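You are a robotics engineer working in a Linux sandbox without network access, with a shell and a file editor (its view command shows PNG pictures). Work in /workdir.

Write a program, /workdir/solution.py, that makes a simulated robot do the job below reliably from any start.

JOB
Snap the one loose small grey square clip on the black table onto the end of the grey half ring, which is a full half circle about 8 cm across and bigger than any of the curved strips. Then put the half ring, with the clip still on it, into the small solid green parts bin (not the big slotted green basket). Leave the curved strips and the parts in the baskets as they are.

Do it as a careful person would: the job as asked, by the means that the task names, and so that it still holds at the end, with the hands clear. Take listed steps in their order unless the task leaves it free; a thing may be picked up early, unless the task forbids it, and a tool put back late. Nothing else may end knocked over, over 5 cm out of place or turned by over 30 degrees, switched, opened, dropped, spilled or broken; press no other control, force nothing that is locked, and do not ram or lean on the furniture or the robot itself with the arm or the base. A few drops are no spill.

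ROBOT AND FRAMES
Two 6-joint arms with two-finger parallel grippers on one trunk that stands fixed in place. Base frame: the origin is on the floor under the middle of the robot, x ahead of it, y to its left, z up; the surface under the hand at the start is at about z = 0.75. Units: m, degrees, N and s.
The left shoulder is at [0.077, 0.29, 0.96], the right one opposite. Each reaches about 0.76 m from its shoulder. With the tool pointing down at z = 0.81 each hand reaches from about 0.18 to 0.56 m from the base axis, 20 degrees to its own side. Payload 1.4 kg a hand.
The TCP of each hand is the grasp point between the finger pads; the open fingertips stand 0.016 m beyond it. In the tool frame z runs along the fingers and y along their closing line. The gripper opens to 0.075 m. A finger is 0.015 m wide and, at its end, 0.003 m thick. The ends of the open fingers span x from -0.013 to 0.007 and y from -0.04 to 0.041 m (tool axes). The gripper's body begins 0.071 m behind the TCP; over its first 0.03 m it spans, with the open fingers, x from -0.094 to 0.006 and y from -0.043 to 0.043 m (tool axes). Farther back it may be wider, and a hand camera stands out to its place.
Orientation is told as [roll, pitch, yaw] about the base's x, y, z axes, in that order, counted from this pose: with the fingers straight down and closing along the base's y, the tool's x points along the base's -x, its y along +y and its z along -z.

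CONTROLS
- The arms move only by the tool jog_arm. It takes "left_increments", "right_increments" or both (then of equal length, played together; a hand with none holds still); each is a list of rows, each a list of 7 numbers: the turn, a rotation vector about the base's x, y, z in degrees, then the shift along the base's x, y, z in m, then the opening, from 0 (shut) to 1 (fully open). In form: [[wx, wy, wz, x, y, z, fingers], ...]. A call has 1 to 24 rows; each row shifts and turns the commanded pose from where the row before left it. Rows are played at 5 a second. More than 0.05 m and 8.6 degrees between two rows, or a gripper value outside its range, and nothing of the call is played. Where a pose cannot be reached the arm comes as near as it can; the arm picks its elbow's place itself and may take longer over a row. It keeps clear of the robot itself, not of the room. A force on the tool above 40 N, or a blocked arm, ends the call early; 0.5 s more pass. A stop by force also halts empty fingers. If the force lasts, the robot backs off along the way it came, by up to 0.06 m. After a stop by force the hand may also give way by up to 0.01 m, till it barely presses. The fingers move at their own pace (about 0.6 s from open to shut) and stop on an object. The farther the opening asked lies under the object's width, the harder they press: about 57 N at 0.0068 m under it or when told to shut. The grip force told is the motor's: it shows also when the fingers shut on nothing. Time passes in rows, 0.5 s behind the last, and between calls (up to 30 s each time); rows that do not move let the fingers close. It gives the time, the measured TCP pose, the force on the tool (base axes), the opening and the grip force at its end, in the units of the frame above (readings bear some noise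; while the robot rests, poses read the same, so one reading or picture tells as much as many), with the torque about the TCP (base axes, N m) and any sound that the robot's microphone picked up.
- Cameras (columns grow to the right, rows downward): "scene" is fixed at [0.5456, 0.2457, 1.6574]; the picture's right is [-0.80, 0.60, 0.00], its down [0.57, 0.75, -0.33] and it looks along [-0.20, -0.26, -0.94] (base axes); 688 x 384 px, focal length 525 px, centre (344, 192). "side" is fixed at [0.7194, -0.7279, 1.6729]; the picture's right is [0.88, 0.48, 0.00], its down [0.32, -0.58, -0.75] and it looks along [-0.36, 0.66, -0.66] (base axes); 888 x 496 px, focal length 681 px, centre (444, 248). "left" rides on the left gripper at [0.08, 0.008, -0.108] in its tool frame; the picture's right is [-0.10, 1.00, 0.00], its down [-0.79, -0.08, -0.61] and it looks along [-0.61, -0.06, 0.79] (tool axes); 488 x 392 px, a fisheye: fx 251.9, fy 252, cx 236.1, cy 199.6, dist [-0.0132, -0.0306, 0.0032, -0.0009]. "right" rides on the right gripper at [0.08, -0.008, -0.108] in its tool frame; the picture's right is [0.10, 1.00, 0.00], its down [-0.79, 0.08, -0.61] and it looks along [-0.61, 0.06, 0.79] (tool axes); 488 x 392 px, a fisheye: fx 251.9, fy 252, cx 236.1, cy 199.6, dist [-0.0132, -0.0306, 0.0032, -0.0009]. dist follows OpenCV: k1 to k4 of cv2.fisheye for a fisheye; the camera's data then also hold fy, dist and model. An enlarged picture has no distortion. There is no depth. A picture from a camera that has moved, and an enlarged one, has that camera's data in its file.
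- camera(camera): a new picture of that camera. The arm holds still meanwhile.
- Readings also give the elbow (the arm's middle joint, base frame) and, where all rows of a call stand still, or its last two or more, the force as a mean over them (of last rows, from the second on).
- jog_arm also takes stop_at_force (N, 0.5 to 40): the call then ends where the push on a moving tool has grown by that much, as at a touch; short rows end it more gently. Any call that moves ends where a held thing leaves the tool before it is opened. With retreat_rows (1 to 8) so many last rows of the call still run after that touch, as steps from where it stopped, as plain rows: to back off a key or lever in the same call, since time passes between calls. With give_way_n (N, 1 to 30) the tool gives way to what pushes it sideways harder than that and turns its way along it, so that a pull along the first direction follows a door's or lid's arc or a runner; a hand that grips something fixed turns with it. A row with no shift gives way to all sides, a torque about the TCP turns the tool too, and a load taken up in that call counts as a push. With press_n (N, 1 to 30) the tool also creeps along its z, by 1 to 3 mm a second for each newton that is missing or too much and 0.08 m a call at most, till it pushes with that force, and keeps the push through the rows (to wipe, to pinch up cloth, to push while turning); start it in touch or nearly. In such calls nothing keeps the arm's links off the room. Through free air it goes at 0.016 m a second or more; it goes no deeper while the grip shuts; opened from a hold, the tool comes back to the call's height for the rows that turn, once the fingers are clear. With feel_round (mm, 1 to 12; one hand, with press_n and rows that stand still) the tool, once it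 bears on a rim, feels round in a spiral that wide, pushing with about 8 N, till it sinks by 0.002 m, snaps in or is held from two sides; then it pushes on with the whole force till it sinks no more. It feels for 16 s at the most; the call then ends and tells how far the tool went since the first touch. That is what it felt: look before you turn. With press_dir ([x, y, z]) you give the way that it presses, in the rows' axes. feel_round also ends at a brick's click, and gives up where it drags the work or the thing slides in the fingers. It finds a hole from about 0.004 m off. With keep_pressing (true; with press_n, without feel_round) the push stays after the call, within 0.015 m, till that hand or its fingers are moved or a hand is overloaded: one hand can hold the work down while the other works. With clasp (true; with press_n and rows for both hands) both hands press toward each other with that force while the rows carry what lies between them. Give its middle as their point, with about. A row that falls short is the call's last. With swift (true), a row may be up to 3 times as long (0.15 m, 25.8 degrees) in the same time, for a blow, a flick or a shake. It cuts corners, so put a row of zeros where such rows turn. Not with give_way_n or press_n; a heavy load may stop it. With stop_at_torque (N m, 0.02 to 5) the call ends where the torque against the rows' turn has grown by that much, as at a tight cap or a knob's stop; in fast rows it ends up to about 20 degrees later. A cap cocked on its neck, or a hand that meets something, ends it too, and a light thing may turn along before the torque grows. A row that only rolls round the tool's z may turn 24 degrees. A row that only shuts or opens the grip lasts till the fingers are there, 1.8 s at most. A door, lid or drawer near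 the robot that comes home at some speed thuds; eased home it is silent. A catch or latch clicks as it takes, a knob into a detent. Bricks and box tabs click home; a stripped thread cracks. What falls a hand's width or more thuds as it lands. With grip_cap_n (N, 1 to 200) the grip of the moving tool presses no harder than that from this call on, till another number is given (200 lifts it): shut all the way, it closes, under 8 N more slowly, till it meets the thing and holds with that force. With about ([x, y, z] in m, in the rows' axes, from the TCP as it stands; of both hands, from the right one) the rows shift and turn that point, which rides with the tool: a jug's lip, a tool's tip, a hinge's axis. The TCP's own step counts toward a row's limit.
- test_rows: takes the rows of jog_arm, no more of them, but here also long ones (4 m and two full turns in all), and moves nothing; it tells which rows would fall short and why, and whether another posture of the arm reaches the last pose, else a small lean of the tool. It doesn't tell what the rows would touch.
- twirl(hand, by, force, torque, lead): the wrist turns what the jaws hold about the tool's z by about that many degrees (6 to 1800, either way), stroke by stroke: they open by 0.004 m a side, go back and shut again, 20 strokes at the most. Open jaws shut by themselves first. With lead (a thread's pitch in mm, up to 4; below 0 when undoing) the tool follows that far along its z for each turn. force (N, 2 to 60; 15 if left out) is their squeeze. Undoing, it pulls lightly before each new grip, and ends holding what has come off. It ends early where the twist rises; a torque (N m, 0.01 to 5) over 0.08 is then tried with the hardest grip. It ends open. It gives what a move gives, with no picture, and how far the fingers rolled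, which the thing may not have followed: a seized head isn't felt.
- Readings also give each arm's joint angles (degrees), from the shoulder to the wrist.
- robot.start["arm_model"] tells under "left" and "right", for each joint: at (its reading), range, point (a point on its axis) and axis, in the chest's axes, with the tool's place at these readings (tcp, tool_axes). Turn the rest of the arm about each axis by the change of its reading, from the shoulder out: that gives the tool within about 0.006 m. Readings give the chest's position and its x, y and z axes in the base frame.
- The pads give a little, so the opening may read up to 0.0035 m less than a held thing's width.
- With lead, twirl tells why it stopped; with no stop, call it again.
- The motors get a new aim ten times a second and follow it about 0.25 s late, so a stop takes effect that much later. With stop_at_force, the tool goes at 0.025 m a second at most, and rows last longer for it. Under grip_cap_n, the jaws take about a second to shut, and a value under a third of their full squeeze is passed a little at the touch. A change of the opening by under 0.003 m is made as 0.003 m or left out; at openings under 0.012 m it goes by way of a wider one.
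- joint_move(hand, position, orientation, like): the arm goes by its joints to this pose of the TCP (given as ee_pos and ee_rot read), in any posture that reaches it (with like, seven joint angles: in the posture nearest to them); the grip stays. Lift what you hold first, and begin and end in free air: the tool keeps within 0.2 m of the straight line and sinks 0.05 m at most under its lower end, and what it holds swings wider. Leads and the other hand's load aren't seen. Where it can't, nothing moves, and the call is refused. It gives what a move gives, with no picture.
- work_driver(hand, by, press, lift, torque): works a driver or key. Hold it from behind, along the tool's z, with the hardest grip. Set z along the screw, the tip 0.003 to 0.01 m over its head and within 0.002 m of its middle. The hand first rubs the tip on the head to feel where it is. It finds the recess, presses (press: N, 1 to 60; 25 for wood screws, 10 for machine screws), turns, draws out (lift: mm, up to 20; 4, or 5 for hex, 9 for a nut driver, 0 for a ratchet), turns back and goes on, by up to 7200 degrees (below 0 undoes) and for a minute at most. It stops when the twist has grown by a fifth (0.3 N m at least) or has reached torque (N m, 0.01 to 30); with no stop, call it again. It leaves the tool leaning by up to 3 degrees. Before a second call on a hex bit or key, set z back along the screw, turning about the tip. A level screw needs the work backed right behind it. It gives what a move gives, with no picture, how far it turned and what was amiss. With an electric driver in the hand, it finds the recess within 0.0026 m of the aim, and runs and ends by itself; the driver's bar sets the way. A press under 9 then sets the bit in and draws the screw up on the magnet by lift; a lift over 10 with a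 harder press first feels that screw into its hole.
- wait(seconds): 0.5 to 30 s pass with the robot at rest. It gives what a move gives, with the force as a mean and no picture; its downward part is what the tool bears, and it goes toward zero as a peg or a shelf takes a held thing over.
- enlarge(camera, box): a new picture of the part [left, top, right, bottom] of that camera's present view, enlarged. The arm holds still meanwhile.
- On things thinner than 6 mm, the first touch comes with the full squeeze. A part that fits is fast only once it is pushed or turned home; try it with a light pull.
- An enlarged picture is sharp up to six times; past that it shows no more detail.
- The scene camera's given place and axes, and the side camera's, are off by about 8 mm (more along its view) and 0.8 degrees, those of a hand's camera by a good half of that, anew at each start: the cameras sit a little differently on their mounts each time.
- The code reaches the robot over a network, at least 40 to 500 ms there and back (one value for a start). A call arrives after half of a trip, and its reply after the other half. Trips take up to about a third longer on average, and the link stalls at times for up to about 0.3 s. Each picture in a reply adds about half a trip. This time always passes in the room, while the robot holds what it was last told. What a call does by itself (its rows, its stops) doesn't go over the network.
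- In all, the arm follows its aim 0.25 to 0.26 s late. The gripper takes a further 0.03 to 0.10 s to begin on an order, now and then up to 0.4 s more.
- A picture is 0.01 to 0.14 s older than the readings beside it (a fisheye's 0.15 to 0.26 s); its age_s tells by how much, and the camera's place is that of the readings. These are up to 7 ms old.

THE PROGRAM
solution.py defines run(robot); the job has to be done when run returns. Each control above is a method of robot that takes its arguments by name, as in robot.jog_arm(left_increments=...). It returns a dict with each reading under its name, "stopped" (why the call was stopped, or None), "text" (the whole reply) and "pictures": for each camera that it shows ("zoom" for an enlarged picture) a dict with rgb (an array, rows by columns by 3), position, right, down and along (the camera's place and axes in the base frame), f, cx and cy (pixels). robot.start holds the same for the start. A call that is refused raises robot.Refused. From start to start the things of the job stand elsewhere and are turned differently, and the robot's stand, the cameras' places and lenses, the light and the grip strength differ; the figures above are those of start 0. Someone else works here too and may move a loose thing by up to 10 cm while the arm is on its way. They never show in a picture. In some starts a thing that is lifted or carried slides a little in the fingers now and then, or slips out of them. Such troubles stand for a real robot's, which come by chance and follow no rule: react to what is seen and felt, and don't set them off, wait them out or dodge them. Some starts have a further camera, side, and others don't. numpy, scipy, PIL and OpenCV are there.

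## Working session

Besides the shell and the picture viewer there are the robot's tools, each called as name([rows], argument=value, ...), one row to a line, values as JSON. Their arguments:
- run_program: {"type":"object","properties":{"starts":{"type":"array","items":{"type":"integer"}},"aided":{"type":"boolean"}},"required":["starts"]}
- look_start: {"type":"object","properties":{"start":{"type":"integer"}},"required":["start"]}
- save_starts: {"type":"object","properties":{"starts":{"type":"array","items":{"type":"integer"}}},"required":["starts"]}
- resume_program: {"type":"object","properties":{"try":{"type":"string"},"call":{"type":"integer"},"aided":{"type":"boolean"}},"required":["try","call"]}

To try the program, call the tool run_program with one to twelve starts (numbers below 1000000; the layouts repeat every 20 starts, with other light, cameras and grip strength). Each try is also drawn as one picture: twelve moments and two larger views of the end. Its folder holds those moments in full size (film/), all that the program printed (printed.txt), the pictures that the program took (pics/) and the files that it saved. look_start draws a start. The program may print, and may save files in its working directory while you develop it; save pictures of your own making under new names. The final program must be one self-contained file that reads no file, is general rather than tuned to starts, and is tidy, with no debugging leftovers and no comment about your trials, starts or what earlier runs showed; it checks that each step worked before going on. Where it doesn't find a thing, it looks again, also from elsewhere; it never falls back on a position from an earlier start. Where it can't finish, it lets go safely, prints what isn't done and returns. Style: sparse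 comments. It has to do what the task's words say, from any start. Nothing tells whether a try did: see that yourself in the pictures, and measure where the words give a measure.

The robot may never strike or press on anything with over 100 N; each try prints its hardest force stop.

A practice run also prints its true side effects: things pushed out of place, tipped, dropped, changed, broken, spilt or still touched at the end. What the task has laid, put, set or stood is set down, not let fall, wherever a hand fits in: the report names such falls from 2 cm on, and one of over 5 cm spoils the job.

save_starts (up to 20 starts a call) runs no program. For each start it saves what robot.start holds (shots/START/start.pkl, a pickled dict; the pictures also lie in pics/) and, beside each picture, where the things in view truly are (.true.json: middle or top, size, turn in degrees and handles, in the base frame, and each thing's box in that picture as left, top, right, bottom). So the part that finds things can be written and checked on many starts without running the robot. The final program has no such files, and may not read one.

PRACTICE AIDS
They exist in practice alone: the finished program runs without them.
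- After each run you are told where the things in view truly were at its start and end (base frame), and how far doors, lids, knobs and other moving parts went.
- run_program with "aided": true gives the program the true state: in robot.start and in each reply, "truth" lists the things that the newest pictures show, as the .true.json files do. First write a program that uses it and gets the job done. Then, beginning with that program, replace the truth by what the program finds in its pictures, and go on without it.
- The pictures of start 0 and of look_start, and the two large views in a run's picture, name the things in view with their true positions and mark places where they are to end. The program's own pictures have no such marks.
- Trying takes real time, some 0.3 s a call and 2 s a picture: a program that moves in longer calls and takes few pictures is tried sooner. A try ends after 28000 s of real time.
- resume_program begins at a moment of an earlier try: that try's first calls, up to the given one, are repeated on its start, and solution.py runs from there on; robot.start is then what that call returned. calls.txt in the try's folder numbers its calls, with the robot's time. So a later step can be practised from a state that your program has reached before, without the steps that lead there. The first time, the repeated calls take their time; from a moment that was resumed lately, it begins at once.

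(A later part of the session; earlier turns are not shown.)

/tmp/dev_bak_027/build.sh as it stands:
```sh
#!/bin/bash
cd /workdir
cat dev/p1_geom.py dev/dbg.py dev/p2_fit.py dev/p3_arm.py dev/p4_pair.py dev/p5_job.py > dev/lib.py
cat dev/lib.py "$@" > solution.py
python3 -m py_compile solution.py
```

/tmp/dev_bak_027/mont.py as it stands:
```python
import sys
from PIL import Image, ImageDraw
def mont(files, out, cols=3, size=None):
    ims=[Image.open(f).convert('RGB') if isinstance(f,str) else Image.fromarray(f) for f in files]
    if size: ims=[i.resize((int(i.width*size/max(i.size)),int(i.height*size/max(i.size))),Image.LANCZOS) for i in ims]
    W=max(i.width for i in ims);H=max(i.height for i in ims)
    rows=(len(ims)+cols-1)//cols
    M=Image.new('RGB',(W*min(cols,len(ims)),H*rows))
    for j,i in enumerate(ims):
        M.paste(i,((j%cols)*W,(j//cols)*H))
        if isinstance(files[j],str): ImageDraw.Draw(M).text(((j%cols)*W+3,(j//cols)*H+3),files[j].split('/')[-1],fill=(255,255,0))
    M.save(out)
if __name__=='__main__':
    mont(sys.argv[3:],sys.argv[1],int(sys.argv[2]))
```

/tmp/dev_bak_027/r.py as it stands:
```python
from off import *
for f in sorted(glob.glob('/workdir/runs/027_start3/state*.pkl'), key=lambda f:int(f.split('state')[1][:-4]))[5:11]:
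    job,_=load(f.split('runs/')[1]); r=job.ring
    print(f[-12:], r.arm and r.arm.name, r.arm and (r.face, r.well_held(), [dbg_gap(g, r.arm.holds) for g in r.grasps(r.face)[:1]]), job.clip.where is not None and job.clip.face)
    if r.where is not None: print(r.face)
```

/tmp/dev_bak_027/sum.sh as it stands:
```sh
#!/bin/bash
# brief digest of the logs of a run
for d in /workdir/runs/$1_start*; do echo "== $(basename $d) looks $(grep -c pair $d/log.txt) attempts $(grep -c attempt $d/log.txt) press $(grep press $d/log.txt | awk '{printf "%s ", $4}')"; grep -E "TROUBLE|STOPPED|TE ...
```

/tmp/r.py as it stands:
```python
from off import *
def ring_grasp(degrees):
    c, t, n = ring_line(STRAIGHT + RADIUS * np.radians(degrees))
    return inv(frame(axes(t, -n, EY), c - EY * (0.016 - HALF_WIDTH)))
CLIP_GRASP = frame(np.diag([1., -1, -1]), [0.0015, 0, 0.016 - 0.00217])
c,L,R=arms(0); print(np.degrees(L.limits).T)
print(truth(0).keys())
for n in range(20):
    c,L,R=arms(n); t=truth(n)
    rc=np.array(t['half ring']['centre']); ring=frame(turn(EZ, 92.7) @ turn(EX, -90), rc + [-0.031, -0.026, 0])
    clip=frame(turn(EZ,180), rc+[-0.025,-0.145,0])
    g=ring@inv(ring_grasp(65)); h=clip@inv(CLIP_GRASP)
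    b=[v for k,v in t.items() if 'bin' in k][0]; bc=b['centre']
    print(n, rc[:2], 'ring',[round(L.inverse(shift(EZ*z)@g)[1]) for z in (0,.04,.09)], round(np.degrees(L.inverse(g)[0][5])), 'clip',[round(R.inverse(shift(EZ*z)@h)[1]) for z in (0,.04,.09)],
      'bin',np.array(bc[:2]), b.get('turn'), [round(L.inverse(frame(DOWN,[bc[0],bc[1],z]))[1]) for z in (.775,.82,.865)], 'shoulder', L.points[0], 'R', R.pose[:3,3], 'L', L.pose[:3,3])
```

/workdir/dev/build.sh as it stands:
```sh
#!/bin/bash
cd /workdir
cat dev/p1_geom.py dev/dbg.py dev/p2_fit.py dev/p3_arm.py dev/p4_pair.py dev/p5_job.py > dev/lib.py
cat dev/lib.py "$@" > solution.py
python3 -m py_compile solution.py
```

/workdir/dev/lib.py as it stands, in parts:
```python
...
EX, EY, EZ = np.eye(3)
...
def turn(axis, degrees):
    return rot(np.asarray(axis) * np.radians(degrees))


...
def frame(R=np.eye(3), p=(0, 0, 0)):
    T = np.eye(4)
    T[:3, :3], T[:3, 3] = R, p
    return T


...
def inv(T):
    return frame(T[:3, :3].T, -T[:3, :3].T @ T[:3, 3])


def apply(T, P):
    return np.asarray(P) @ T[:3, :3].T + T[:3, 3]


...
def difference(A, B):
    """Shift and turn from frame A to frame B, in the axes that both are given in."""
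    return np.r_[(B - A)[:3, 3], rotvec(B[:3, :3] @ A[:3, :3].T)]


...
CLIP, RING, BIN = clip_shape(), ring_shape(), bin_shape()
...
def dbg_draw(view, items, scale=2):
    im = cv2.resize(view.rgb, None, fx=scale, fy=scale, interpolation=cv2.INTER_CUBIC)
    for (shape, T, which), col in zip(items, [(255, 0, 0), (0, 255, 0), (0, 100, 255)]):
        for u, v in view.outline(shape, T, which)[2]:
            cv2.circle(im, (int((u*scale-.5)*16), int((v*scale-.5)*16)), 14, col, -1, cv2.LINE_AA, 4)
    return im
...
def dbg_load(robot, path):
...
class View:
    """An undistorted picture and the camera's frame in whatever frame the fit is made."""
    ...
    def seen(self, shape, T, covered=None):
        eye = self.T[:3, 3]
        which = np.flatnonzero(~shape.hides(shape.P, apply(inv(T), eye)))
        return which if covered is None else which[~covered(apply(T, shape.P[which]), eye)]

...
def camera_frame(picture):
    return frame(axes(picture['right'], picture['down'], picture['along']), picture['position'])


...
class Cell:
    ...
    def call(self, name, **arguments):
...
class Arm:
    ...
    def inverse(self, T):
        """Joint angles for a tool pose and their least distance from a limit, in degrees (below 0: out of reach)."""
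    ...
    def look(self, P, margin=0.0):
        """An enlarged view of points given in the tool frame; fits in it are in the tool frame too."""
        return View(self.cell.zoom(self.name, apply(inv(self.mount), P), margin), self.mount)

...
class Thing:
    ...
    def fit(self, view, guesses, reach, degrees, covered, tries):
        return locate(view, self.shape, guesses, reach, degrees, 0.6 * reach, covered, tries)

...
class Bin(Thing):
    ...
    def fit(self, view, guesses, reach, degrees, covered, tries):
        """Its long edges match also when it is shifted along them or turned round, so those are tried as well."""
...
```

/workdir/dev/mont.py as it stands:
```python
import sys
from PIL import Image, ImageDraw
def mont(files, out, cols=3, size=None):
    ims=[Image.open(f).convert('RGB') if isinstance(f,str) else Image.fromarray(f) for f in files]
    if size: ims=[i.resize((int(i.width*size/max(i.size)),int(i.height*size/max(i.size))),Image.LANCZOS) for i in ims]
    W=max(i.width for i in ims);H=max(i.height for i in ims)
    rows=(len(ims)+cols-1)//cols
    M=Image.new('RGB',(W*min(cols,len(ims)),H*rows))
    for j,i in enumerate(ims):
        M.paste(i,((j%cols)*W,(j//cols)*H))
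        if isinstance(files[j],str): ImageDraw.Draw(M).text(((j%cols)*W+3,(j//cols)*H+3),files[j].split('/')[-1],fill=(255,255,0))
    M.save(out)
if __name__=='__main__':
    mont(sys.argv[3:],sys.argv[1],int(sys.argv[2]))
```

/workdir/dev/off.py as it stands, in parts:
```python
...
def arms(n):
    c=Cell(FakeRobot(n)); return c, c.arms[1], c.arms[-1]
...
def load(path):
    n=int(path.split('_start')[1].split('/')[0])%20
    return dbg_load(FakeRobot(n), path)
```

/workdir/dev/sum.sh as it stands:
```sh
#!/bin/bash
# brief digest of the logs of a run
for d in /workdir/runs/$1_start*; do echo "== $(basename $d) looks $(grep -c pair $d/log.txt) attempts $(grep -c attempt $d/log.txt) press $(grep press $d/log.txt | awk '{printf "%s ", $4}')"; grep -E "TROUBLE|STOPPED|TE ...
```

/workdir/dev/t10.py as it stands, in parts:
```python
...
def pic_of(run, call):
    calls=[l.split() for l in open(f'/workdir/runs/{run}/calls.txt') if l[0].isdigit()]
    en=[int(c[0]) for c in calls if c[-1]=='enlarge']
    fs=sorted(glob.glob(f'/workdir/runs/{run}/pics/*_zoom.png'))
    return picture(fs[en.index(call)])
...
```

```bash
cd /workdir; dev/sum.sh 040; echo; grep -v "pair\|attempt" runs/040_start36/log.txt | cut -c1-220 | sed -n '25,120p'
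```

```text
== 040_start21 looks 16 attempts 2 press 16 
[25 39] TEXT right hand out of reach, approached as far as the arm can: row 1 (row 1: joint 4 at its end (1 is at the shoulder); short by 0.012 m and 1.0 degrees)
== 040_start28 looks 18 attempts 5 press 16 
== 040_start29 looks 7 attempts 1 press 16 
== 040_start30 looks 7 attempts 1 press 16 
== 040_start32 looks 10 attempts 2 press 16 
[140 157] TEXT left hand out of reach, approached as far as the arm can: row 1 (row 1: joint 4 at its end (1 is at the shoulder); short by 0.004 m and 1.0 degrees)
[141 158] TEXT left hand out of reach, approached as far as the arm can: row 1 (row 1: joint 4 at its end (1 is at the shoulder); short by 0.004 m and 1.0 degrees)
[142 159] TEXT left hand out of reach, approached as far as the arm can: row 1 (row 1: joint 4 at its end (1 is at the shoulder); short by 0.009 m and 2.0 degrees)
[143 160] TEXT left hand out of reach, approached as far as the arm can: row 1 (row 1: joint 4 at its end (1 is at the shoulder); short by 0.009 m and 0.0 degrees)
== 040_start33 looks 8 attempts 1 press 16 
== 040_start34 looks 19 attempts 2 press 16 
[164 203] TROUBLE the bin is no longer where it was
== 040_start35 looks 8 attempts 1 press 16 
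== 040_start36 looks 19 attempts 1 press 16 
[172 176] TROUBLE the bin is no longer where it was
[173 181] STOPPED jog_arm stopped in row 5 (left hand): the arm was blocked; the commanded pose is now the measured one
[173 181] TEXT stops so far: 1
[173 181] TEXT stopped in row 5 (left hand): the arm was blocked; the commanded pose is now the measured one
[173 181] TROUBLE the left arm was stopped: stopped in row 5 (left hand): the arm was blocked; the commanded pose is now the measured one
[174 182] TEXT stops so far: 1
[175 182] TEXT stops so far: 1
[180 189] TEXT stops so far: 1
[181 190] TEXT stops so far: 1
[182 191] TEXT stops so far: 1
[185 194] TEXT left hand out of reach, approached as far as the arm can: row 1 (row 1: joint 4 at its end (1 is at the shoulder); short by 0.017 m and 2.0 degrees)
[185 194] TEXT stops so far: 1
[186 195] TEXT left hand out of reach, approached as far as the arm can: row 1 (row 1: joint 4 at its end (1 is at the shoulder); short by 0.012 m and 1.0 degrees)
[186 195] TEXT stops so far: 1
[187 196] TEXT left hand out of reach, approached as far as the arm can: row 1 (row 1: joint 4 at its end (1 is at the shoulder); short by 0.013 m and 1.0 degrees)
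[187 196] TEXT stops so far: 1
[188 197] TEXT left hand out of reach, approached as far as the arm can: row 1 (row 1: joint 4 at its end (1 is at the shoulder); short by 0.008 m and 0.0 degrees)
[188 197] TEXT stops so far: 1
[190 198] TEXT left hand out of reach, approached as far as the arm can: row 1 (row 1: joint 4 at its end (1 is at the shoulder); short by 0.017 m and 1.0 degrees)
[190 198] TEXT stops so far: 1
[191 199] TEXT left hand out of reach, approached as far as the arm can: row 1 (row 1: joint 4 at its end (1 is at the shoulder); short by 0.015 m and 1.0 degrees)
[191 199] TEXT stops so far: 1
[192 200] TEXT left hand out of reach, approached as far as the arm can: row 1 (row 1: joint 4 at its end (1 is at the shoulder); short by 0.013 m and 1.0 degrees)
[192 200] TEXT stops so far: 1
[193 201] TEXT left hand out of reach, approached as far as the arm can: row 1 (row 1: joint 4 at its end (1 is at the shoulder); short by 0.015 m and 1.0 degrees)
[193 201] TEXT stops so far: 1
[195 202] TEXT stops so far: 1
[196 203] TEXT stops so far: 1
[197 204] TEXT stops so far: 1
[198 205] TEXT stops so far: 1
[201 207] TEXT stops so far: 1
[202 208] TEXT stops so far: 1
[203 210] TEXT stops so far: 1
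[204 212] TEXT left hand out of reach, approached as far as the arm can: row 8 (row 8: joint 4 at its end (1 is at the shoulder); short by 0.006 m and 0.0 degrees)
[204 212] TEXT stops so far: 1
[205 213] TEXT stops so far: 1
[206 215] TEXT stops so far: 1
[207 216] TEXT stops so far: 1
[211 221] TEXT stops so far: 1
[212 222] TEXT stops so far: 1
[215 227] TEXT stops so far: 1
[216 230] TEXT stops so far: 1
== 040_start37 looks 11 attempts 2 press 16 

[77 94] sight clip 0.872 [-0.71 -0.29  0.35] mm [-0.    0.08  0.  ] deg
[83 100] touch 9.731 [ 2.8  6.   8.9 10.5 11.6 11.6]
[84 100] mouth 0.65
[84 100] sight clip 0.864 [-1.28 -0.66 -0.21] mm [ 0.08 -0.   -0.08] deg
[84 100] at [1.76 0.29 1.41] mm [ 0.42 -0.63 -0.17] deg
[87 104] held clip 0.777 [1.57 0.12 1.58] mm [-0.48 -0.52  0.03] deg opening 13.4
[87 104] meeting 0.08
[93 114] held ring 0.765 [-0.05  0.47 -0.09] mm [-0.49 -0.16 -0.24] deg opening 2.4
[93 114] CLEAR ['left'] 3 hands 26@2 (34..26) table 33 bin 185 [array([0.25, 0.04, 0.84])] [array([ 0.26, -0.01,  0.82])]
[98 118] held clip 0.569 [-0.34 -0.   -0.56] mm [-0.3  -0.25  0.23] deg opening 13.4
[99 118] held ring 0.727 [-0.5   0.5   0.27] mm [ 0.55 -0.67 -0.38] deg opening 2.4
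[123 137] slide -2.0 2.5 push -0.271
[126 138] slide 0.0 2.5 push -0.944
[130 140] held clip 0.62 [-0.24  0.05 -0.49] mm [-0.03  0.28 -0.09] deg opening 13.4
[131 140] held ring 0.735 [0.32 0.74 0.53] mm [ 0.26  0.66 -0.4 ] deg opening 2.2
[133 140] slide 6.0 1.5 push 5.056
[137 144] held clip 0.612 [-0.52  0.04 -0.79] mm [-0.07  0.72 -0.21] deg opening 13.4
[138 144] held ring 0.751 [-0.03 -0.03 -0.09] mm [-0.09 -0.09  0.01] deg opening 2.2
[140 144] slide -5.056 2.5 push -0.391
[143 148] slide 0.0 2.5 push -0.391
[146 150] slide 0.0 2.5 push -0.451
[149 151] slide 0.0 2.5 push -0.451
[152 152] slide 0.0 2.5 push -1.626
[155 154] slide 5.666 0.0 push 4.005
[158 156] slide 5.631 0.0 push 6.843
[161 157] slide 3.0 0.0 push 7.85
[162 161] TEXT heard: snap
[162 161] press 16 True
[164 165] CLEAR ['right'] 7 hands 11@0 (11..71) table 57 bin 175 [array([ 0.34, -0.04,  0.82])] [array([ 0.34, -0.1 ,  0.87])]
[166 167] held ring 0.708 [0.03 0.49 0.16] mm [-0.17  0.14 -0.42] deg opening 2.2
[166 167] placing 12.181 [543.64 243.92 775.63] mm [-2.27 -6.39 29.92] deg
[171 176] held ring 0.787 [-0.02  0.12  0.  ] mm [-0.07 -0.02  0.01] deg opening 2.2
[172 176] sight bin 0.64 [ 16.27  50.41 -31.07] mm [ 9.95 -1.61 -0.04] deg
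[172 176] TROUBLE the bin is no longer where it was
[173 181] STOPPED jog_arm stopped in row 5 (left hand): the arm was blocked; the commanded pose is now the measured one
[173 181] TEXT stops so far: 1
[173 181] TEXT stopped in row 5 (left hand): the arm was blocked; the commanded pose is now the measured one
[173 181] TROUBLE the left arm was stopped: stopped in row 5 (left hand): the arm was blocked; the commanded pose is now the measured one
[174 182] TEXT stops so far: 1
[175 182] TEXT stops so far: 1
[177 182] search bin 2 0.342 [572.91 206.6  710.46] mm [-1.68  0.1  18.25] deg
[178 182] search bin 2 0.804 [533.74 246.01 744.65] mm [  3.84   3.32 108.14] deg
[178 182] posts 192 0.149
[179 182] held ring 0.769 [-0.04  0.15  0.01] mm [-0.03 -0.03 -0.07] deg opening 2.0
[179 182] placing 12.169 [537.07 243.57 775.83] mm [-2.24 -6.5  29.87] deg
[180 189] TEXT stops so far: 1
[181 190] TEXT stops so far: 1
[182 191] TEXT stops so far: 1
[183 191] held ring 0.766 [-0.02 -0.01 -0.04] mm [-0.17 -0.03  0.15] deg opening 2.0
[184 191] sight bin 0.663 [ -4.73 -11.25   5.06] mm [1.14 1.25 0.59] deg
[185 194] TEXT left hand out of reach, approached as far as the arm can: row 1 (row 1: joint 4 at its end (1 is at the shoulder); short by 0.017 m and 2.0 degrees)
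[185 194] TEXT stops so far: 1
[186 195] TEXT left hand out of reach, approached as far as the arm can: row 1 (row 1: joint 4 at its end (1 is at the shoulder); short by 0.012 m and 1.0 degrees)
[186 195] TEXT stops so far: 1
[187 196] TEXT left hand out of reach, approached as far as the arm can: row 1 (row 1: joint 4 at its end (1 is at the shoulder); short by 0.013 m and 1.0 degrees)
[187 196] TEXT stops so far: 1
[188 197] TEXT left hand out of reach, approached as far as the arm can: row 1 (row 1: joint 4 at its end (1 is at the shoulder); short by 0.008 m and 0.0 degrees)
[188 197] TEXT stops so far: 1
[189 197] sight bin 0.59 [ -6.14 -16.85  10.13] mm [-3.62  0.46 -0.54] deg
[189 197] over [-0.34  1.05 -0.28] [ 5.52 20.9  90.29]
[190 198] TEXT left hand out of reach, approached as far as the arm can: row 1 (row 1: joint 4 at its end (1 is at the shoulder); short by 0.017 m and 1.0 degrees)
[190 198] TEXT stops so far: 1
[191 199] TEXT left hand out of reach, approached as far as the arm can: row 1 (row 1: joint 4 at its end (1 is at the shoulder); short by 0.015 m and 1.0 degrees)
[191 199] TEXT stops so far: 1
[192 200] TEXT left hand out of reach, approached as far as the arm can: row 1 (row 1: joint 4 at its end (1 is at the shoulder); short by 0.013 m and 1.0 degrees)
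[192 200] TEXT stops so far: 1
[193 201] TEXT left hand out of reach, approached as far as the arm can: row 1 (row 1: joint 4 at its end (1 is at the shoulder); short by 0.015 m and 1.0 degrees)
[193 201] TEXT stops so far: 1
[194 201] sight bin 0.632 [ 1.83 11.01 -5.  ] mm [-0.01  0.89 -0.05] deg
[194 201] over [-0.32 -0.22 -0.16] [-1.31  3.7  92.86]
[194 201] CLEAR ['left'] 3 hands 289@2 (295..289) table 54 bin -28 [array([0.56, 0.24, 0.88])] [array([0.56, 0.24, 0.82])]
[195 202] TEXT stops so far: 1
[196 203] TEXT stops so far: 1
[197 204] TEXT stops so far: 1
[198 205] TEXT stops so far: 1
[199 205] sight bin 0.554 [ 0.87  1.01 -6.16] mm [ 2.05  0.21 -0.47] deg
[199 205] over [ 0.28 -2.17 -0.12] [-2.91  3.24 49.01]
[200 205] held ring 0.669 [-0.    0.14 -0.04] mm [-0.11 -0.04 -0.13] deg opening 2.0
[200 205] CLEAR ['left'] 3 hands 288@0 (288..289) table 6 bin -54 [array([0.56, 0.24, 0.83])] [array([0.56, 0.24, 0.78])]
[201 207] TEXT stops so far: 1
[202 208] TEXT stops so far: 1
[203 210] TEXT stops so far: 1
[203 210] CLEAR ['left'] 9 hands 289@0 (289..303) table 18 bin -52 [array([0.56, 0.24, 0.77])] [array([0.56, 0.24, 0.87])]
[204 212] TEXT left hand out of reach, approached as far as the arm can: row 8 (row 8: joint 4 at its end (1 is at the shoulder); short by 0.006 m and 0.0 degrees)
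[204 212] TEXT stops so far: 1
[204 212] out [ 3.08 15.76 57.29]
[205 213] TEXT stops so far: 1
[206 215] TEXT stops so far: 1
[207 216] TEXT stops so far: 1
[209 216] clip on 0.15
[209 216] search ring 3 0 [424.09 336.73 734.1 ] mm [ -51.38 -110.3    91.26] deg
[210 216] clip on 0.711
[210 216] search ring 3 0.587 [558.09 281.59 755.33] mm [-71.72  67.93 -63.78] deg
[210 216] posts 335 0.105
[211 221] TEXT stops so far: 1
[212 222] TEXT stops so far: 1
```

View /workdir/runs/040_start36/film.png

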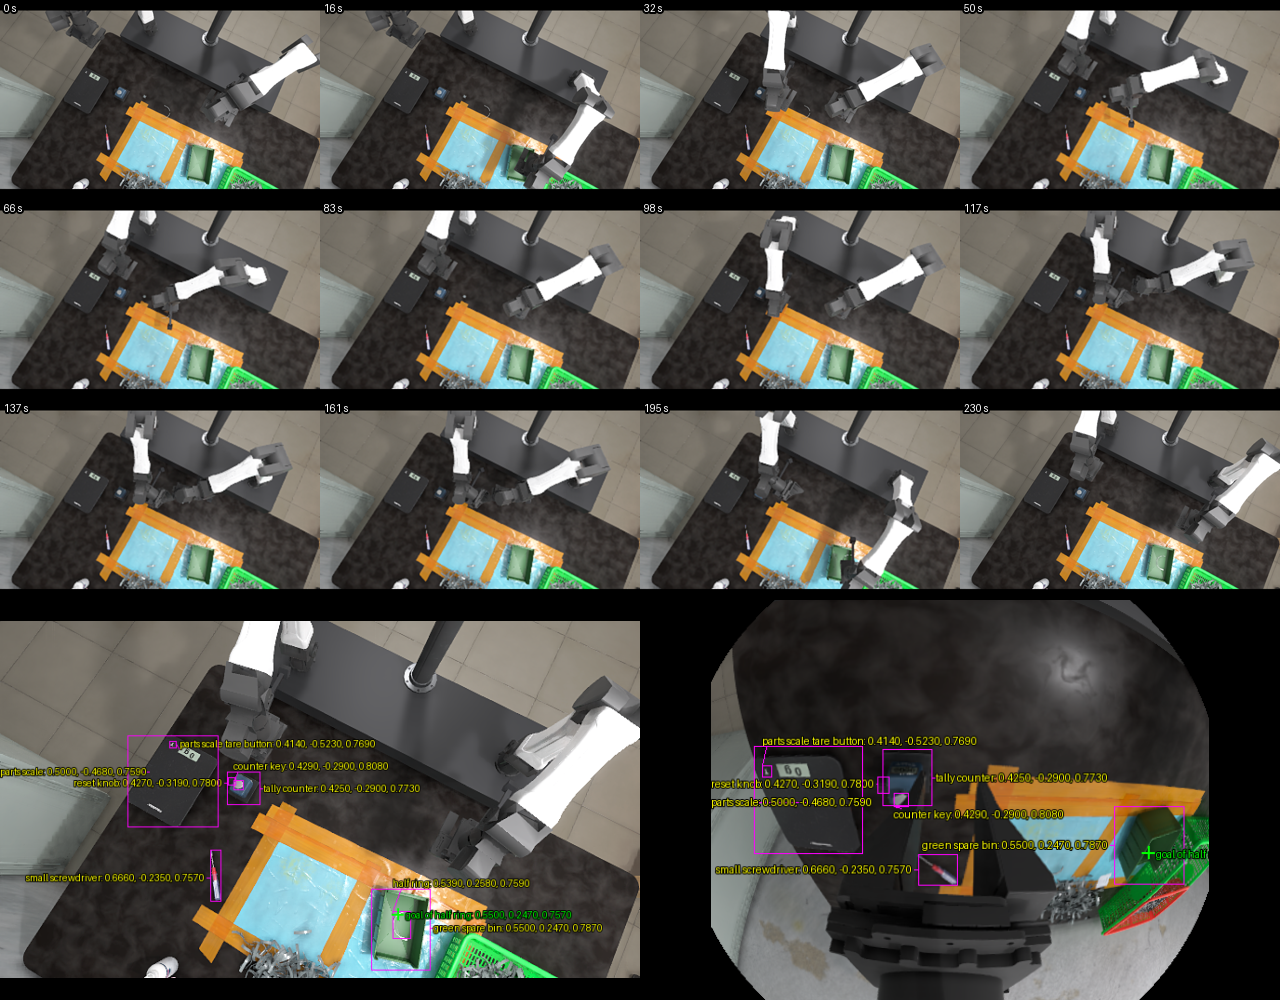

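```bash
cd /workdir/runs/040_start36; grep -nE "^ *(16[6-9]|17[0-9]|18[0-2])[ .:]" calls.txt | cut -c1-400; ls | grep -E "c17[0-9]|c18[0-9]"; ls film pics | head -40
```

```text
166:166 167.2 s enlarge
167:167 169.6 s jog_arm
168:168 174.0 s jog_arm
169:169 174.8 s jog_arm
170:170 175.8 s jog_arm
171:171 175.9 s enlarge
172:172 176.7 s enlarge
173:173 180.6 s jog_arm
174:174 181.6 s jog_arm
175:175 182.4 s jog_arm
176:176 182.5 s enlarge
177:177 182.9 s enlarge
178:178 184.6 s enlarge
179:179 186.4 s enlarge
180:180 189.0 s jog_arm
181:181 189.8 s jog_arm
182:182 190.6 s jog_arm
f059_c171_ring.jpg
f060_c172_other.jpg
f061_c172_other.jpg
f062_c172_other.jpg
f063_c172_other.jpg
f064_c172_other.jpg
f065_c172_other.jpg
f066_c172_other.jpg
f067_c172_other.jpg
f068_c176_wide.jpg
f069_c177_other.jpg
f070_c177_other.jpg
f071_c177_other.jpg
f072_c177_other.jpg
f073_c177_other.jpg
f074_c177_other.jpg
f075_c177_other.jpg
f076_c177_other.jpg
f077_c178_other.jpg
f078_c178_other.jpg
f079_c178_other.jpg
f080_c178_other.jpg
f081_c178_other.jpg
f082_c178_other.jpg
f083_c178_other.jpg
f084_c178_other.jpg
f085_c179_ring.jpg
f086_c183_ring.jpg
f087_c184_other.jpg
f088_c184_other.jpg
f089_c184_other.jpg
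f090_c184_other.jpg
f091_c184_other.jpg
f092_c184_other.jpg
f093_c184_other.jpg
f094_c184_other.jpg
f095_c189_other.jpg
film:
00_0s.png
01_16s.png
02_32s.png
03_50s.png
04_66s.png
05_83s.png
06_98s.png
07_117s.png
08_137s.png
09_161s.png
10_195s.png
11_230s.png

pics:
000_left.json
000_left.png
000_right.json
000_right.png
000_scene.json
000_scene.png
000_side.json
000_side.png
003_zoom.json
003_zoom.png
007_zoom.json
007_zoom.png
009_scene.json
009_scene.png
012_zoom.json
012_zoom.png
013_zoom.json
013_zoom.png
014_scene.json
014_scene.png
020_zoom.json
020_zoom.png
022_zoom.json
022_zoom.png
023_zoom.json
```

```bash
cd /workdir/runs/040_start36; sed -n 1,3p calls.txt; ls | grep -v jpg | tr '\n' ' '; python3 ../../dev/mont.py /tmp/m.png 4 f06[0-7]*; python3 -c "
from PIL import Image
i=Image.open('/tmp/m.png'); i.resize((1400,int(i.height*1400/i.width))).save('/tmp/m.png')"; cat printed.txt
```

```text
1 1.1 s wait
2 3.1 s jog_arm
3 3.2 s enlarge
calls.txt film film.png lenses.pkl log.txt pics printed.txt solution.py state111.pkl state120.pkl state165.pkl state204.pkl state214.pkl state62.pkl state87.pkl state92.pkl views101.pkl views105.pkl views111.pkl views114.pkl views117.pkl views120.pkl views123.pkl views126.pkl views129.pkl views133.pkl views136.pkl views140.pkl views143.pkl views146.pkl views149.pkl views152.pkl views155.pkl views158.pkl views161.pkl Trying again: the bin is no longer where it was.
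Trying again: the left arm was stopped: stopped in row 5 (left hand): the arm was blocked; the commanded pose is now the measured one.
Done: the half ring lies in the bin with the clip on its end.
```

View /tmp/m.png

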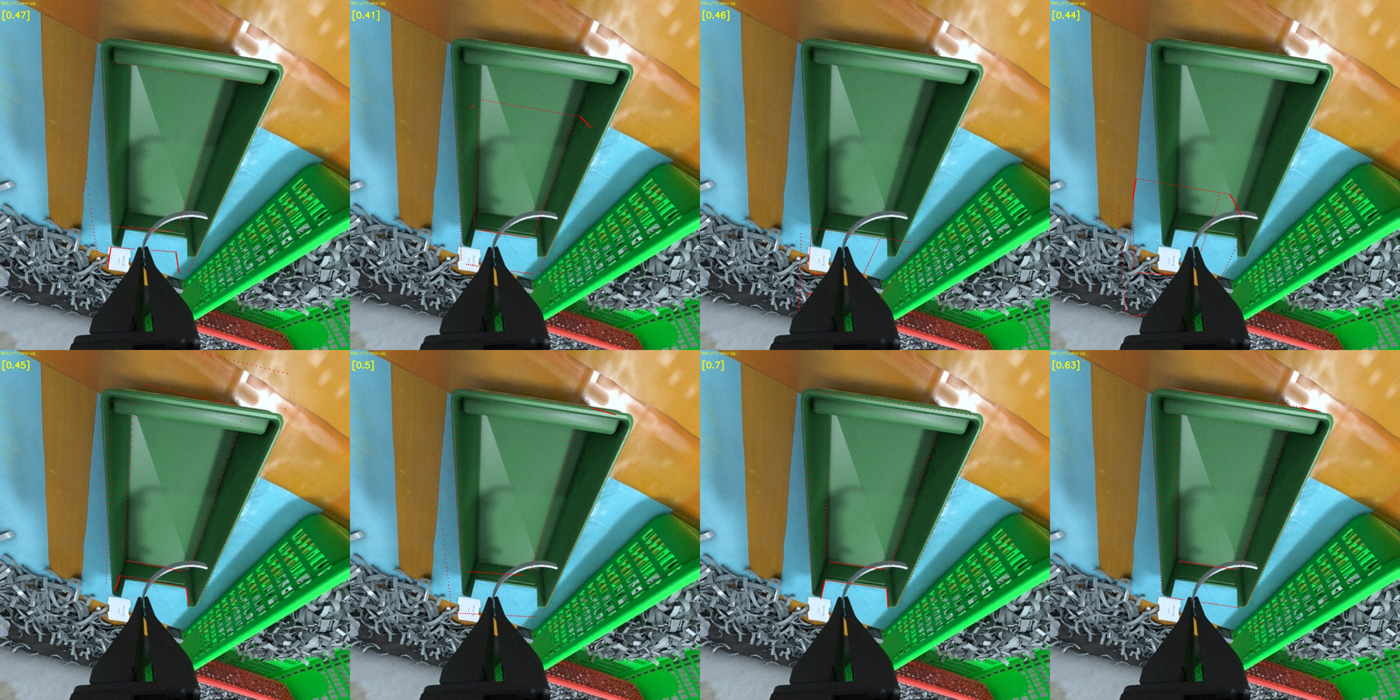

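```bash
cd /workdir/runs/040_start36; cat pics/172_zoom.json | tr -d '\n ' ; echo; cat pics/183_zoom.json | tr -d '\n '; echo; cat pics/166_zoom.json | tr -d '\n '; echo; grep -E "search bin|calibrate|posts" log.txt; cat ../../dev/off.py; cat ../../dev/t10.py | head -30; cat ../../dev/r.py
```

```text
{"position":[0.2587,-0.1304,0.8829],"right":[-0.0859,0.5838,0.8073],"down":[0.7841,-0.4603,0.4163],"along":[0.6148,0.6688,-0.4182],"f":936.8,"cx":244.3,"cy":489.8,"age_s":0.217}

[3 3] calibrate left 0.838 [-3.48 -1.63  8.57] mm [0.07 0.4  0.17] deg
[6 7] calibrate right 0.612 [-2.15 -0.26  3.54] mm [-0.42 -0.19 -0.3 ] deg
[12 14] search bin 2 0.848 [539.19 246.5  747.11] mm [  2.88   3.5  108.44] deg
[12 14] posts 274 0.134
[18 26] calibrate right 0.722 [ 0.31 -0.09 -0.62] mm [-0.    0.56  0.19] deg
[21 28] posts 98 0.096
[27 38] posts 0 1.0
[177 182] search bin 2 0.342 [572.91 206.6  710.46] mm [-1.68  0.1  18.25] deg
[178 182] search bin 2 0.804 [533.74 246.01 744.65] mm [  3.84   3.32 108.14] deg
[178 182] posts 192 0.149
[210 216] posts 335 0.105
[214 222] search bin 3 0.858 [537.65 246.35 747.19] mm [  3.18   3.38 108.43] deg
[214 222] posts 303 0.134
import sys, pickle, json, glob
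sys.path.insert(0,'/workdir/dev')
from lib import *
DBG['save']=False
class FakeRobot:
    def __init__(s, n): s.start=pickle.load(open(f'/workdir/shots/{n}/start.pkl','rb'))
    def wait(s, seconds): return dict(text='', stopped=None)
def arms(n):
    c=Cell(FakeRobot(n)); return c, c.arms[1], c.arms[-1]
def truth(n):
    out={}
    for f in glob.glob(f'/workdir/shots/{n}/pics/*.true.json'):
        d=json.load(open(f))
        for t in (d if isinstance(d,list) else d.get('things',d)): out[t['name']]=t
    return out
def picture(png):
    d=json.load(open(png.rsplit('.',1)[0]+'.json')); d['rgb']=np.array(Image.open(png).convert('RGB')); return d
def load(path):
    n=int(path.split('_start')[1].split('/')[0])%20
    return dbg_load(FakeRobot(n), path)
from off import *
import time
def pic_of(run, call):
    calls=[l.split() for l in open(f'/workdir/runs/{run}/calls.txt') if l[0].isdigit()]
    en=[int(c[0]) for c in calls if c[-1]=='enlarge']
    fs=sorted(glob.glob(f'/workdir/runs/{run}/pics/*_zoom.png'))
    return picture(fs[en.index(call)])
def shortlist(view, shape, guesses, reach, covered, n):
    few = RNG.permutation(view.seen(shape, guesses[0], covered))[:200]
    return [T for _, T in top([view.slide(shape, T, few, reach, 2) for T in guesses], n)]
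def slid(T, ring):
    tip=shift(EZ*FINGERTIP); middle=shift([STRAIGHT,0,-RADIUS])
    return [T]+[tip@frame(turn(EY,a))@inv(tip)@T@middle@frame(turn(EY,b))@inv(middle) for a in range(-30,31,3) for b in (range(-24,25,4) if ring else [0])]
def overlap(T):
    P=apply(T,RING.P); P=P[(abs(P[:,0])<0.007)&(abs(P[:,1])<0.004)]
    return (FINGERTIP-P[:,2].mean()+HALF_WIDTH)/MM
if __name__=='__main__':
  for run,state,call in (('027_start3',77,83),('027_start3',77,50),('027_start7',None,81),('027_start1',None,None)):
    states=sorted(int(f.split('state')[1][:-4]) for f in glob.glob(f'/workdir/runs/{run}/state*.pkl'))
    state=state or states[2]
    if call is None:
        call=[int(l[1:].split()[0]) for l in open(f'/workdir/runs/{run}/log.txt') if 'held ring' in l][1]
    job,pair=load(f'{run}/state{state}.pkl'); arm=job.ring.arm
    view=View(pic_of(run,call),arm.mount); cov=lambda P,e: behind_fingers(P,e,0.002)
    for k in range(3):
        t=time.time()
        g=shortlist(view,RING,slid(arm.holds,True),0.008,cov,5)
        s,T=locate(view,RING,[arm.holds]+g,0.003,3,0.002,cov,12)
        print(run,call,round(s,2),dbg_gap(arm.holds,T),'overlap %.1f -> %.1f'%(overlap(arm.holds),overlap(T)),round(time.time()-t,1))


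def run(robot):
    show = lambda r: print(r['left_opening'], r['left_finger_force'], r['right_opening'], r['right_finger_force'], r['stopped'], [l for l in r['text'].split('\n') if 'heard' in l])
    show(robot.start)
    r = robot.wait(seconds=1.0); show(r)
    robot.enlarge(camera='left', box=[110, 90, 390, 370]); robot.enlarge(camera='right', box=[110, 90, 390, 370])
    empty = [s for s in ('left', 'right') if r[s + '_opening'] > 0.02]
    for s in empty:
        for k in range(3):
            show(robot.jog_arm(**{s + '_increments': [[0, 0, 0, 0, 0, 0.003, 0]] * 5}))cat: pics/172_zoom.json: No such file or directory
cat: pics/166_zoom.json: No such file or directory
```

```bash
cd /workdir/dev; cat > t24.py <<'E'
from t10 import *
job,pair=load('040_start36/state165.pkl'); arm=job.arms[1]
nominal = inv(arm.pose) @ camera_frame(job.cell.lenses['left'])
for c in (166,171,172,176,179,183,184,189,194,199):
    p=pic_of('040_start36',c); print(c, np.array(p['position'])*1000, np.array(p['along']))
for c in (166,171,179,183,200):
    p=pic_of('040_start36',c)
E
python3 t24.py
cat > r.py <<'E'


def run(robot):
    job, pair = dbg_load(robot, '040_start36/state165.pkl')
    arm = job.arms[1]
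    print(robot.start.get('text'))
    print(arm.joints * 57.3, arm.limits.T * 57.3)
    print(arm.inverse(arm.pose))
    robot.camera(camera='scene'); robot.camera(camera='side')
E
cd ..; dev/build.sh dev/r.py
```

```text
166 [272.6 124.5 862.2] [ 0.21 -0.93 -0.31]
171 [467.2 213.3 971.1] [ 0.58  0.24 -0.78]
172 [469.  213.  968.8] [ 0.59  0.23 -0.77]
176 [ 410.7  260.9 1010.8] [ 0.65 -0.07 -0.76]
179 [ 412.5  260.9 1013. ] [ 0.66 -0.07 -0.75]
183 [460.9 211.6 970.4] [ 0.54  0.24 -0.8 ]
184 [462.5 211.4 967.5] [ 0.55  0.24 -0.8 ]
189 [467.9 212.5 980.6] [ 0.6   0.23 -0.76]
194 [473.5 212.4 976.3] [ 0.63  0.23 -0.74]
199 [474.1 211.3 928.3] [ 0.63  0.22 -0.74]
```

resume_program(try="040_start36", call=170)

```text
start 36: the program ran to its end; ended at 177 s after 3 calls; force stops 0; side effects: half ring is still touched; picture: runs/041_start36/film.png
truly, at the start (base frame, m): half ring middle [0.402, -0.025, 0.754], turned -103.0 degrees; green spare bin middle [0.55, 0.247, 0.787], turned 106.0 degrees; parts scale tare button middle [0.414, -0.523, 0.769], slid to -0.0 (shut 0.0, open 0.002); counter key middle [0.429, -0.29, 0.808], slid to -0.0 (shut 0.0, open 0.006); reset knob middle [0.427, -0.319, 0.78], turned to -0.0 degrees (shut 0.0, open 360.0); tally counter middle [0.425, -0.29, 0.773], turned -90.0 degrees; parts scale middle [0.5, -0.468, 0.759], turned -90.0 degrees; grey clip middle [0.377, -0.17, 0.752], turned -90.0 degrees
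truly, at the end (base frame, m): half ring middle [0.545, 0.261, 0.867], turned -3.0 degrees; green spare bin middle [0.55, 0.247, 0.787], turned 106.0 degrees; grey clip middle [0.576, 0.281, 0.873], turned -3.0 degrees; counter key middle [0.429, -0.29, 0.808], slid to -0.0 (shut 0.0, open 0.006); long curved strip middle [0.729, 0.16, 0.765], turned 91.0 degrees; tally counter middle [0.425, -0.29, 0.773], turned -90.0 degrees; curved strip middle [0.727, 0.146, 0.76], turned 69.0 degrees; white sachet middle [0.753, 0.242, 0.754]; short curved strip middle [0.722, 0.118, 0.756], turned 145.0 degrees; curved strip middle [0.744, 0.132, 0.757], turned -173.0 degrees; reset knob middle [0.427, -0.319, 0.78], turned to -0.0 degrees (shut 0.0, open 360.0); curved strip middle [0.777, 0.169, 0.763], turned -55.0 degrees; curved strip middle [0.682, 0.041, 0.751], turned -147.0 degrees; curved strip middle [0.756, 0.109, 0.753], turned 104.0 degrees; long curved strip middle [0.774, 0.122, 0.754], turned 114.0 degrees; long curved strip middle [0.774, 0.102, 0.775], turned 112.0 degrees
truly, parts that move: parts scale tare button slides from 0 (shut) to 2 (open) mm: -0 at the start, -0 to -0 on the way, -0 at the end; counter key slides from 0 (shut) to 6 (open) mm: -0 at the start, -0 to -0 on the way, -0 at the end; reset knob turns from 0 (shut) to 360 (open) degrees: -0 at the start, -0 to -0 on the way, -0 at the end
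clock: 175.8
left_ee_pos: [0.5414, 0.2454, 0.8606]
left_ee_rot: [-1.5, -0.1, 30.2]
left_contact_force: [4.5, -1.4, -3.3]
left_ft_torque: [0.0, 0.08, -0.05]
left_opening: 0.0022
left_finger_force: 52.6
left_joint angles: [3.2, 72.5, 0.0, 17.2, 89.4, 88.8, 33.4]
left_elbow: [0.3311, 0.2851, 1.04]
right_ee_pos: [0.3377, -0.1036, 0.8674]
right_ee_rot: [54.0, 1.1, -0.2]
right_contact_force: [1.0, 1.0, -2.5]
right_ft_torque: [-0.03, -0.05, -0.04]
right_opening: 0.0304
right_finger_force: 0.1
right_joint angles: [10.8, 22.9, 0.0, 122.4, 21.0, 37.2, 18.4]
right_elbow: [0.18, -0.2769, 1.2029]
left joints allow a turn about the tool's z of: [0.0, -80.0]
chest position: [-0.0, 0.0001, 0.96]
chest axes: [[1.0, 0.0, 0.0], [0.0, 1.0, 0.0], [0.0, 0.0, 1.0]]
[ 3.2  72.31 16.8  88.51 88.81 33.4 ] [[-148.01  -88.01    2.    -88.01    2.   -118.01]
 [ 173.01  118.01  175.01   88.01  178.01  118.01]]
(array([0.06, 1.25, 0.31, 1.53, 1.55, 0.58]), np.float64(0.1275308588871347))
```

```bash
cd /workdir/dev; cat > t24.py <<'E'
from t10 import *
from mont import mont
job,pair=load('040_start36/state165.pkl'); arm=job.arms[1]
B=frame(turn(EZ,106),[0.55,0.247,0.75]); ims=[]
for c in (12,172,178,184,189,194,199,214):
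    p=pic_of('040_start36',c); v=View(p)
    cov=lambda P,e: np.zeros(len(P),bool)
    s,T=job.bin.fit(v,[B],0.03,8,cov,100)
    real=B@inv(T)@v.T
    print(c, round(s,2), 'read',v.T[:3,3]*1000, 'real-read', difference(v.T,real)*[1e3,1e3,1e3,57.3,57.3,57.3], p['f'],p['cx'],p['cy'], p['age_s'])
    ims.append(dbg_draw(v,[(BIN,T,v.seen(BIN,T))],1))
mont(ims,'/tmp/m.png',4,350)
E
python3 t24.py
```

```text
12 0.83 read [ 412.3  265.8 1021. ] real-read [-11.73   3.76   1.48   0.94  -4.16  -2.45] 370.7 281.6 399.8 0.202
172 0.64 read [469.  213.  968.8] real-read [ -5.98  -2.34  21.57   1.53 -13.67  -2.63] 263.0 199.9 378.0 0.204
178 0.57 read [ 412.5  260.9 1012.8] real-read [-9.43  6.39  1.13  0.45 -3.9  -2.15] 378.0 271.7 366.6 0.211
184 0.41 read [462.5 211.4 967.5] real-read [-21.01  -0.99   0.21   2.04  -5.48  -2.8 ] 278.0 208.2 375.7 0.22
189 0.42 read [467.9 212.5 980.6] real-read [-27.03  -1.84  -4.04   2.1   -2.82  -2.23] 398.0 184.5 428.7 0.2
194 0.52 read [473.5 212.4 976.3] real-read [-14.77   1.14  -6.48   1.25  -2.45  -2.32] 397.5 195.5 396.4 0.202
199 0.37 read [474.1 211.3 928.3] real-read [-18.69   3.78  -1.75   0.52  -4.87  -2.09] 284.5 172.4 361.7 0.193
214 0.78 read [ 411.2  257.7 1022.5] real-read [-11.31   4.51   1.12   0.81  -4.27  -2.42] 368.6 263.1 403.7 0.211
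```

View /tmp/m.png

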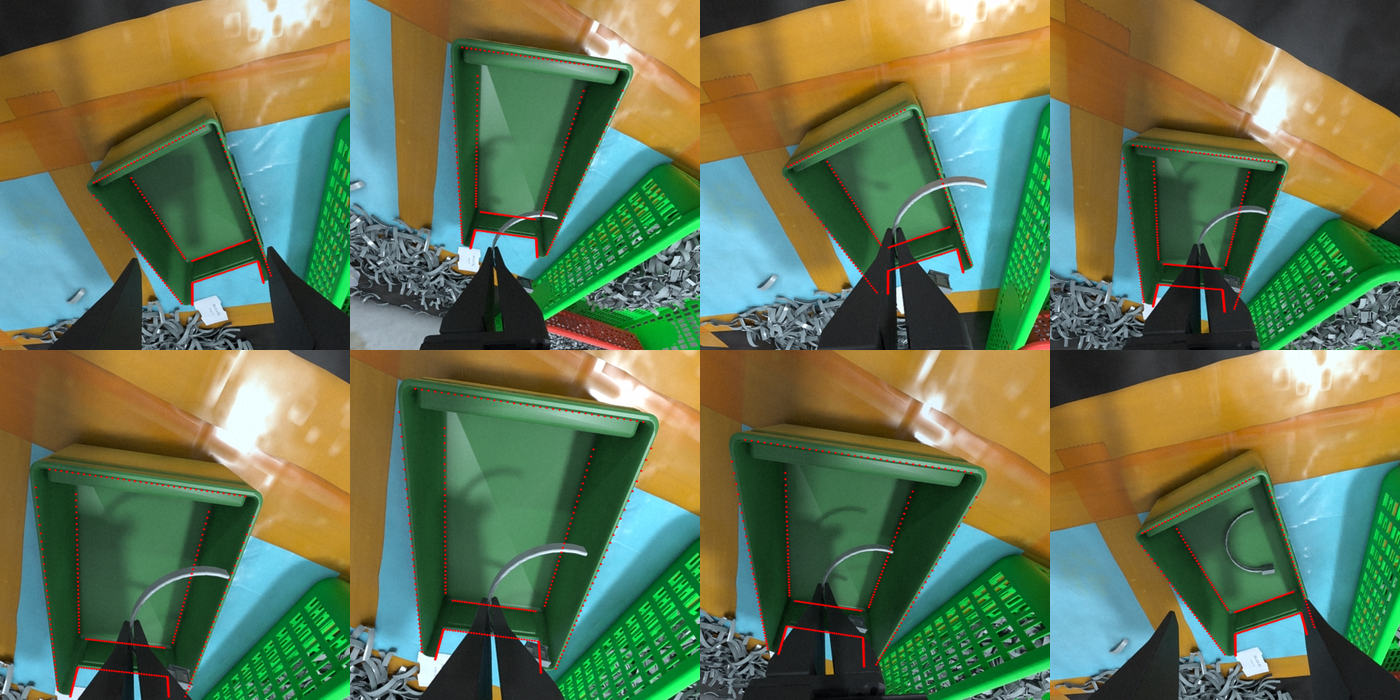

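```bash
cd /workdir/dev; cat > r.py <<'E'


def run(robot):
    job, pair = dbg_load(robot, '040_start36/state165.pkl')
    arm = job.arms[1]
    B = frame(turn(EZ, 106), [0.55, 0.247, 0.75])
    for k in range(7):
        v = arm.look(apply(inv(arm.pose) @ B, BIN.P), 0.05)
        r = job.cell.now
        v.T = arm.pose @ v.T
        print(r['clock'], r['left_ee_pos'], r['left_ee_rot'], r['left_joint angles'], r['left_contact_force'], r['left_ft_torque'])
        views = globals().setdefault('VS', []); views.append(v)
        if k > 3: job.cell.call('wait', seconds=0.5)
    for v in views:
        s, T = job.bin.fit(v, [B], 0.03, 8, lambda P, e: np.zeros(len(P), bool), 60)
        print(round(s, 2), difference(v.T, B @ inv(T) @ v.T) * [1e3, 1e3, 1e3, 57.3, 57.3, 57.3])
    robot.camera(camera='scene'); robot.camera(camera='side')
E
cd ..; dev/build.sh dev/r.py
```

```text
(no output)
```

resume_program(try="040_start36", call=170)

```text
start 36: the program ran to its end; ended at 192 s after 13 calls; force stops 0; side effects: half ring is still touched; picture: runs/042_start36/film.png
truly, at the start (base frame, m): half ring middle [0.402, -0.025, 0.754], turned -103.0 degrees; green spare bin middle [0.55, 0.247, 0.787], turned 106.0 degrees; parts scale tare button middle [0.414, -0.523, 0.769], slid to -0.0 (shut 0.0, open 0.002); counter key middle [0.429, -0.29, 0.808], slid to -0.0 (shut 0.0, open 0.006); reset knob middle [0.427, -0.319, 0.78], turned to -0.0 degrees (shut 0.0, open 360.0); tally counter middle [0.425, -0.29, 0.773], turned -90.0 degrees; parts scale middle [0.5, -0.468, 0.759], turned -90.0 degrees; grey clip middle [0.377, -0.17, 0.752], turned -90.0 degrees
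truly, at the end (base frame, m): half ring middle [0.52, 0.263, 0.849], turned -2.0 degrees; green spare bin middle [0.55, 0.247, 0.787], turned 106.0 degrees; grey clip middle [0.552, 0.283, 0.852], turned -2.0 degrees; counter key middle [0.429, -0.29, 0.808], slid to -0.0 (shut 0.0, open 0.006); tally counter middle [0.425, -0.29, 0.773], turned -90.0 degrees; long curved strip middle [0.729, 0.16, 0.765], turned 91.0 degrees; curved strip middle [0.727, 0.146, 0.76], turned 69.0 degrees; white sachet middle [0.753, 0.242, 0.754]; short curved strip middle [0.722, 0.118, 0.756], turned 145.0 degrees; short curved strip middle [0.754, 0.186, 0.757], turned 77.0 degrees; reset knob middle [0.427, -0.319, 0.78], turned to -0.0 degrees (shut 0.0, open 360.0); curved strip middle [0.744, 0.132, 0.757], turned -173.0 degrees; short curved strip middle [0.774, 0.209, 0.754], turned -131.0 degrees; curved strip middle [0.769, 0.18, 0.76], turned -75.0 degrees; curved strip middle [0.751, 0.127, 0.762], turned -126.0 degrees; curved strip middle [0.77, 0.17, 0.76], turned -32.0 degrees
truly, parts that move: parts scale tare button slides from 0 (shut) to 2 (open) mm: -0 at the start, -0 to -0 on the way, -0 at the end; counter key slides from 0 (shut) to 6 (open) mm: -0 at the start, -0 to -0 on the way, -0 at the end; reset knob turns from 0 (shut) to 360 (open) degrees: -0 at the start, -0 to -0 on the way, -0 at the end
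176.9 [0.5465, 0.2449, 0.8631] [-2.3, -1.4, 30.2] [3.2, 72.3, 0.0, 16.8, 88.5, 88.8, 33.4] [4.1, -0.1, -1.8] [-0.06, 0.12, -0.04]
176.9 [0.5465, 0.2449, 0.8631] [-2.3, -1.4, 30.2] [3.2, 72.3, 0.0, 16.8, 88.5, 88.8, 33.4] [4.1, -0.1, -1.8] [-0.06, 0.12, -0.04]
176.9 [0.5465, 0.2449, 0.8631] [-2.3, -1.4, 30.2] [3.2, 72.3, 0.0, 16.8, 88.5, 88.8, 33.4] [4.1, -0.1, -1.8] [-0.06, 0.12, -0.04]
176.9 [0.5465, 0.2449, 0.8631] [-2.3, -1.4, 30.2] [3.2, 72.3, 0.0, 16.8, 88.5, 88.8, 33.4] [4.1, -0.1, -1.8] [-0.06, 0.12, -0.04]
176.9 [0.5465, 0.2449, 0.8631] [-2.3, -1.4, 30.2] [3.2, 72.3, 0.0, 16.8, 88.5, 88.8, 33.4] [4.1, -0.1, -1.8] [-0.06, 0.12, -0.04]
178.9 [0.5454, 0.2451, 0.8615] [-2.1, -1.1, 30.2] [3.2, 72.3, 0.0, 17.3, 88.4, 88.8, 33.4] [3.8, -1.5, -2.2] [-0.05, 0.1, -0.01]
180.2 [0.5454, 0.2451, 0.8616] [-2.1, -1.1, 30.2] [3.2, 72.3, 0.0, 17.3, 88.4, 88.8, 33.4] [4.0, -0.8, -2.1] [0.01, 0.1, -0.05]
0.72 [ -4.47   5.12  11.18  -0.66 -12.09  -2.63]
0.71 [ -5.12   0.08   7.66   1.04 -10.69  -2.78]
0.72 [-7.37  0.83  4.76  0.9  -9.5  -2.77]
0.69 [-9.74  1.37  1.82  0.85 -8.58 -2.8 ]
0.66 [-11.37   0.04  -1.11   1.38  -7.49  -2.82]
0.45 [-21.05   0.95 -11.13   1.43  -3.56  -2.77]
0.45 [-20.92   0.75 -11.1    1.5   -3.5   -2.75]
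```

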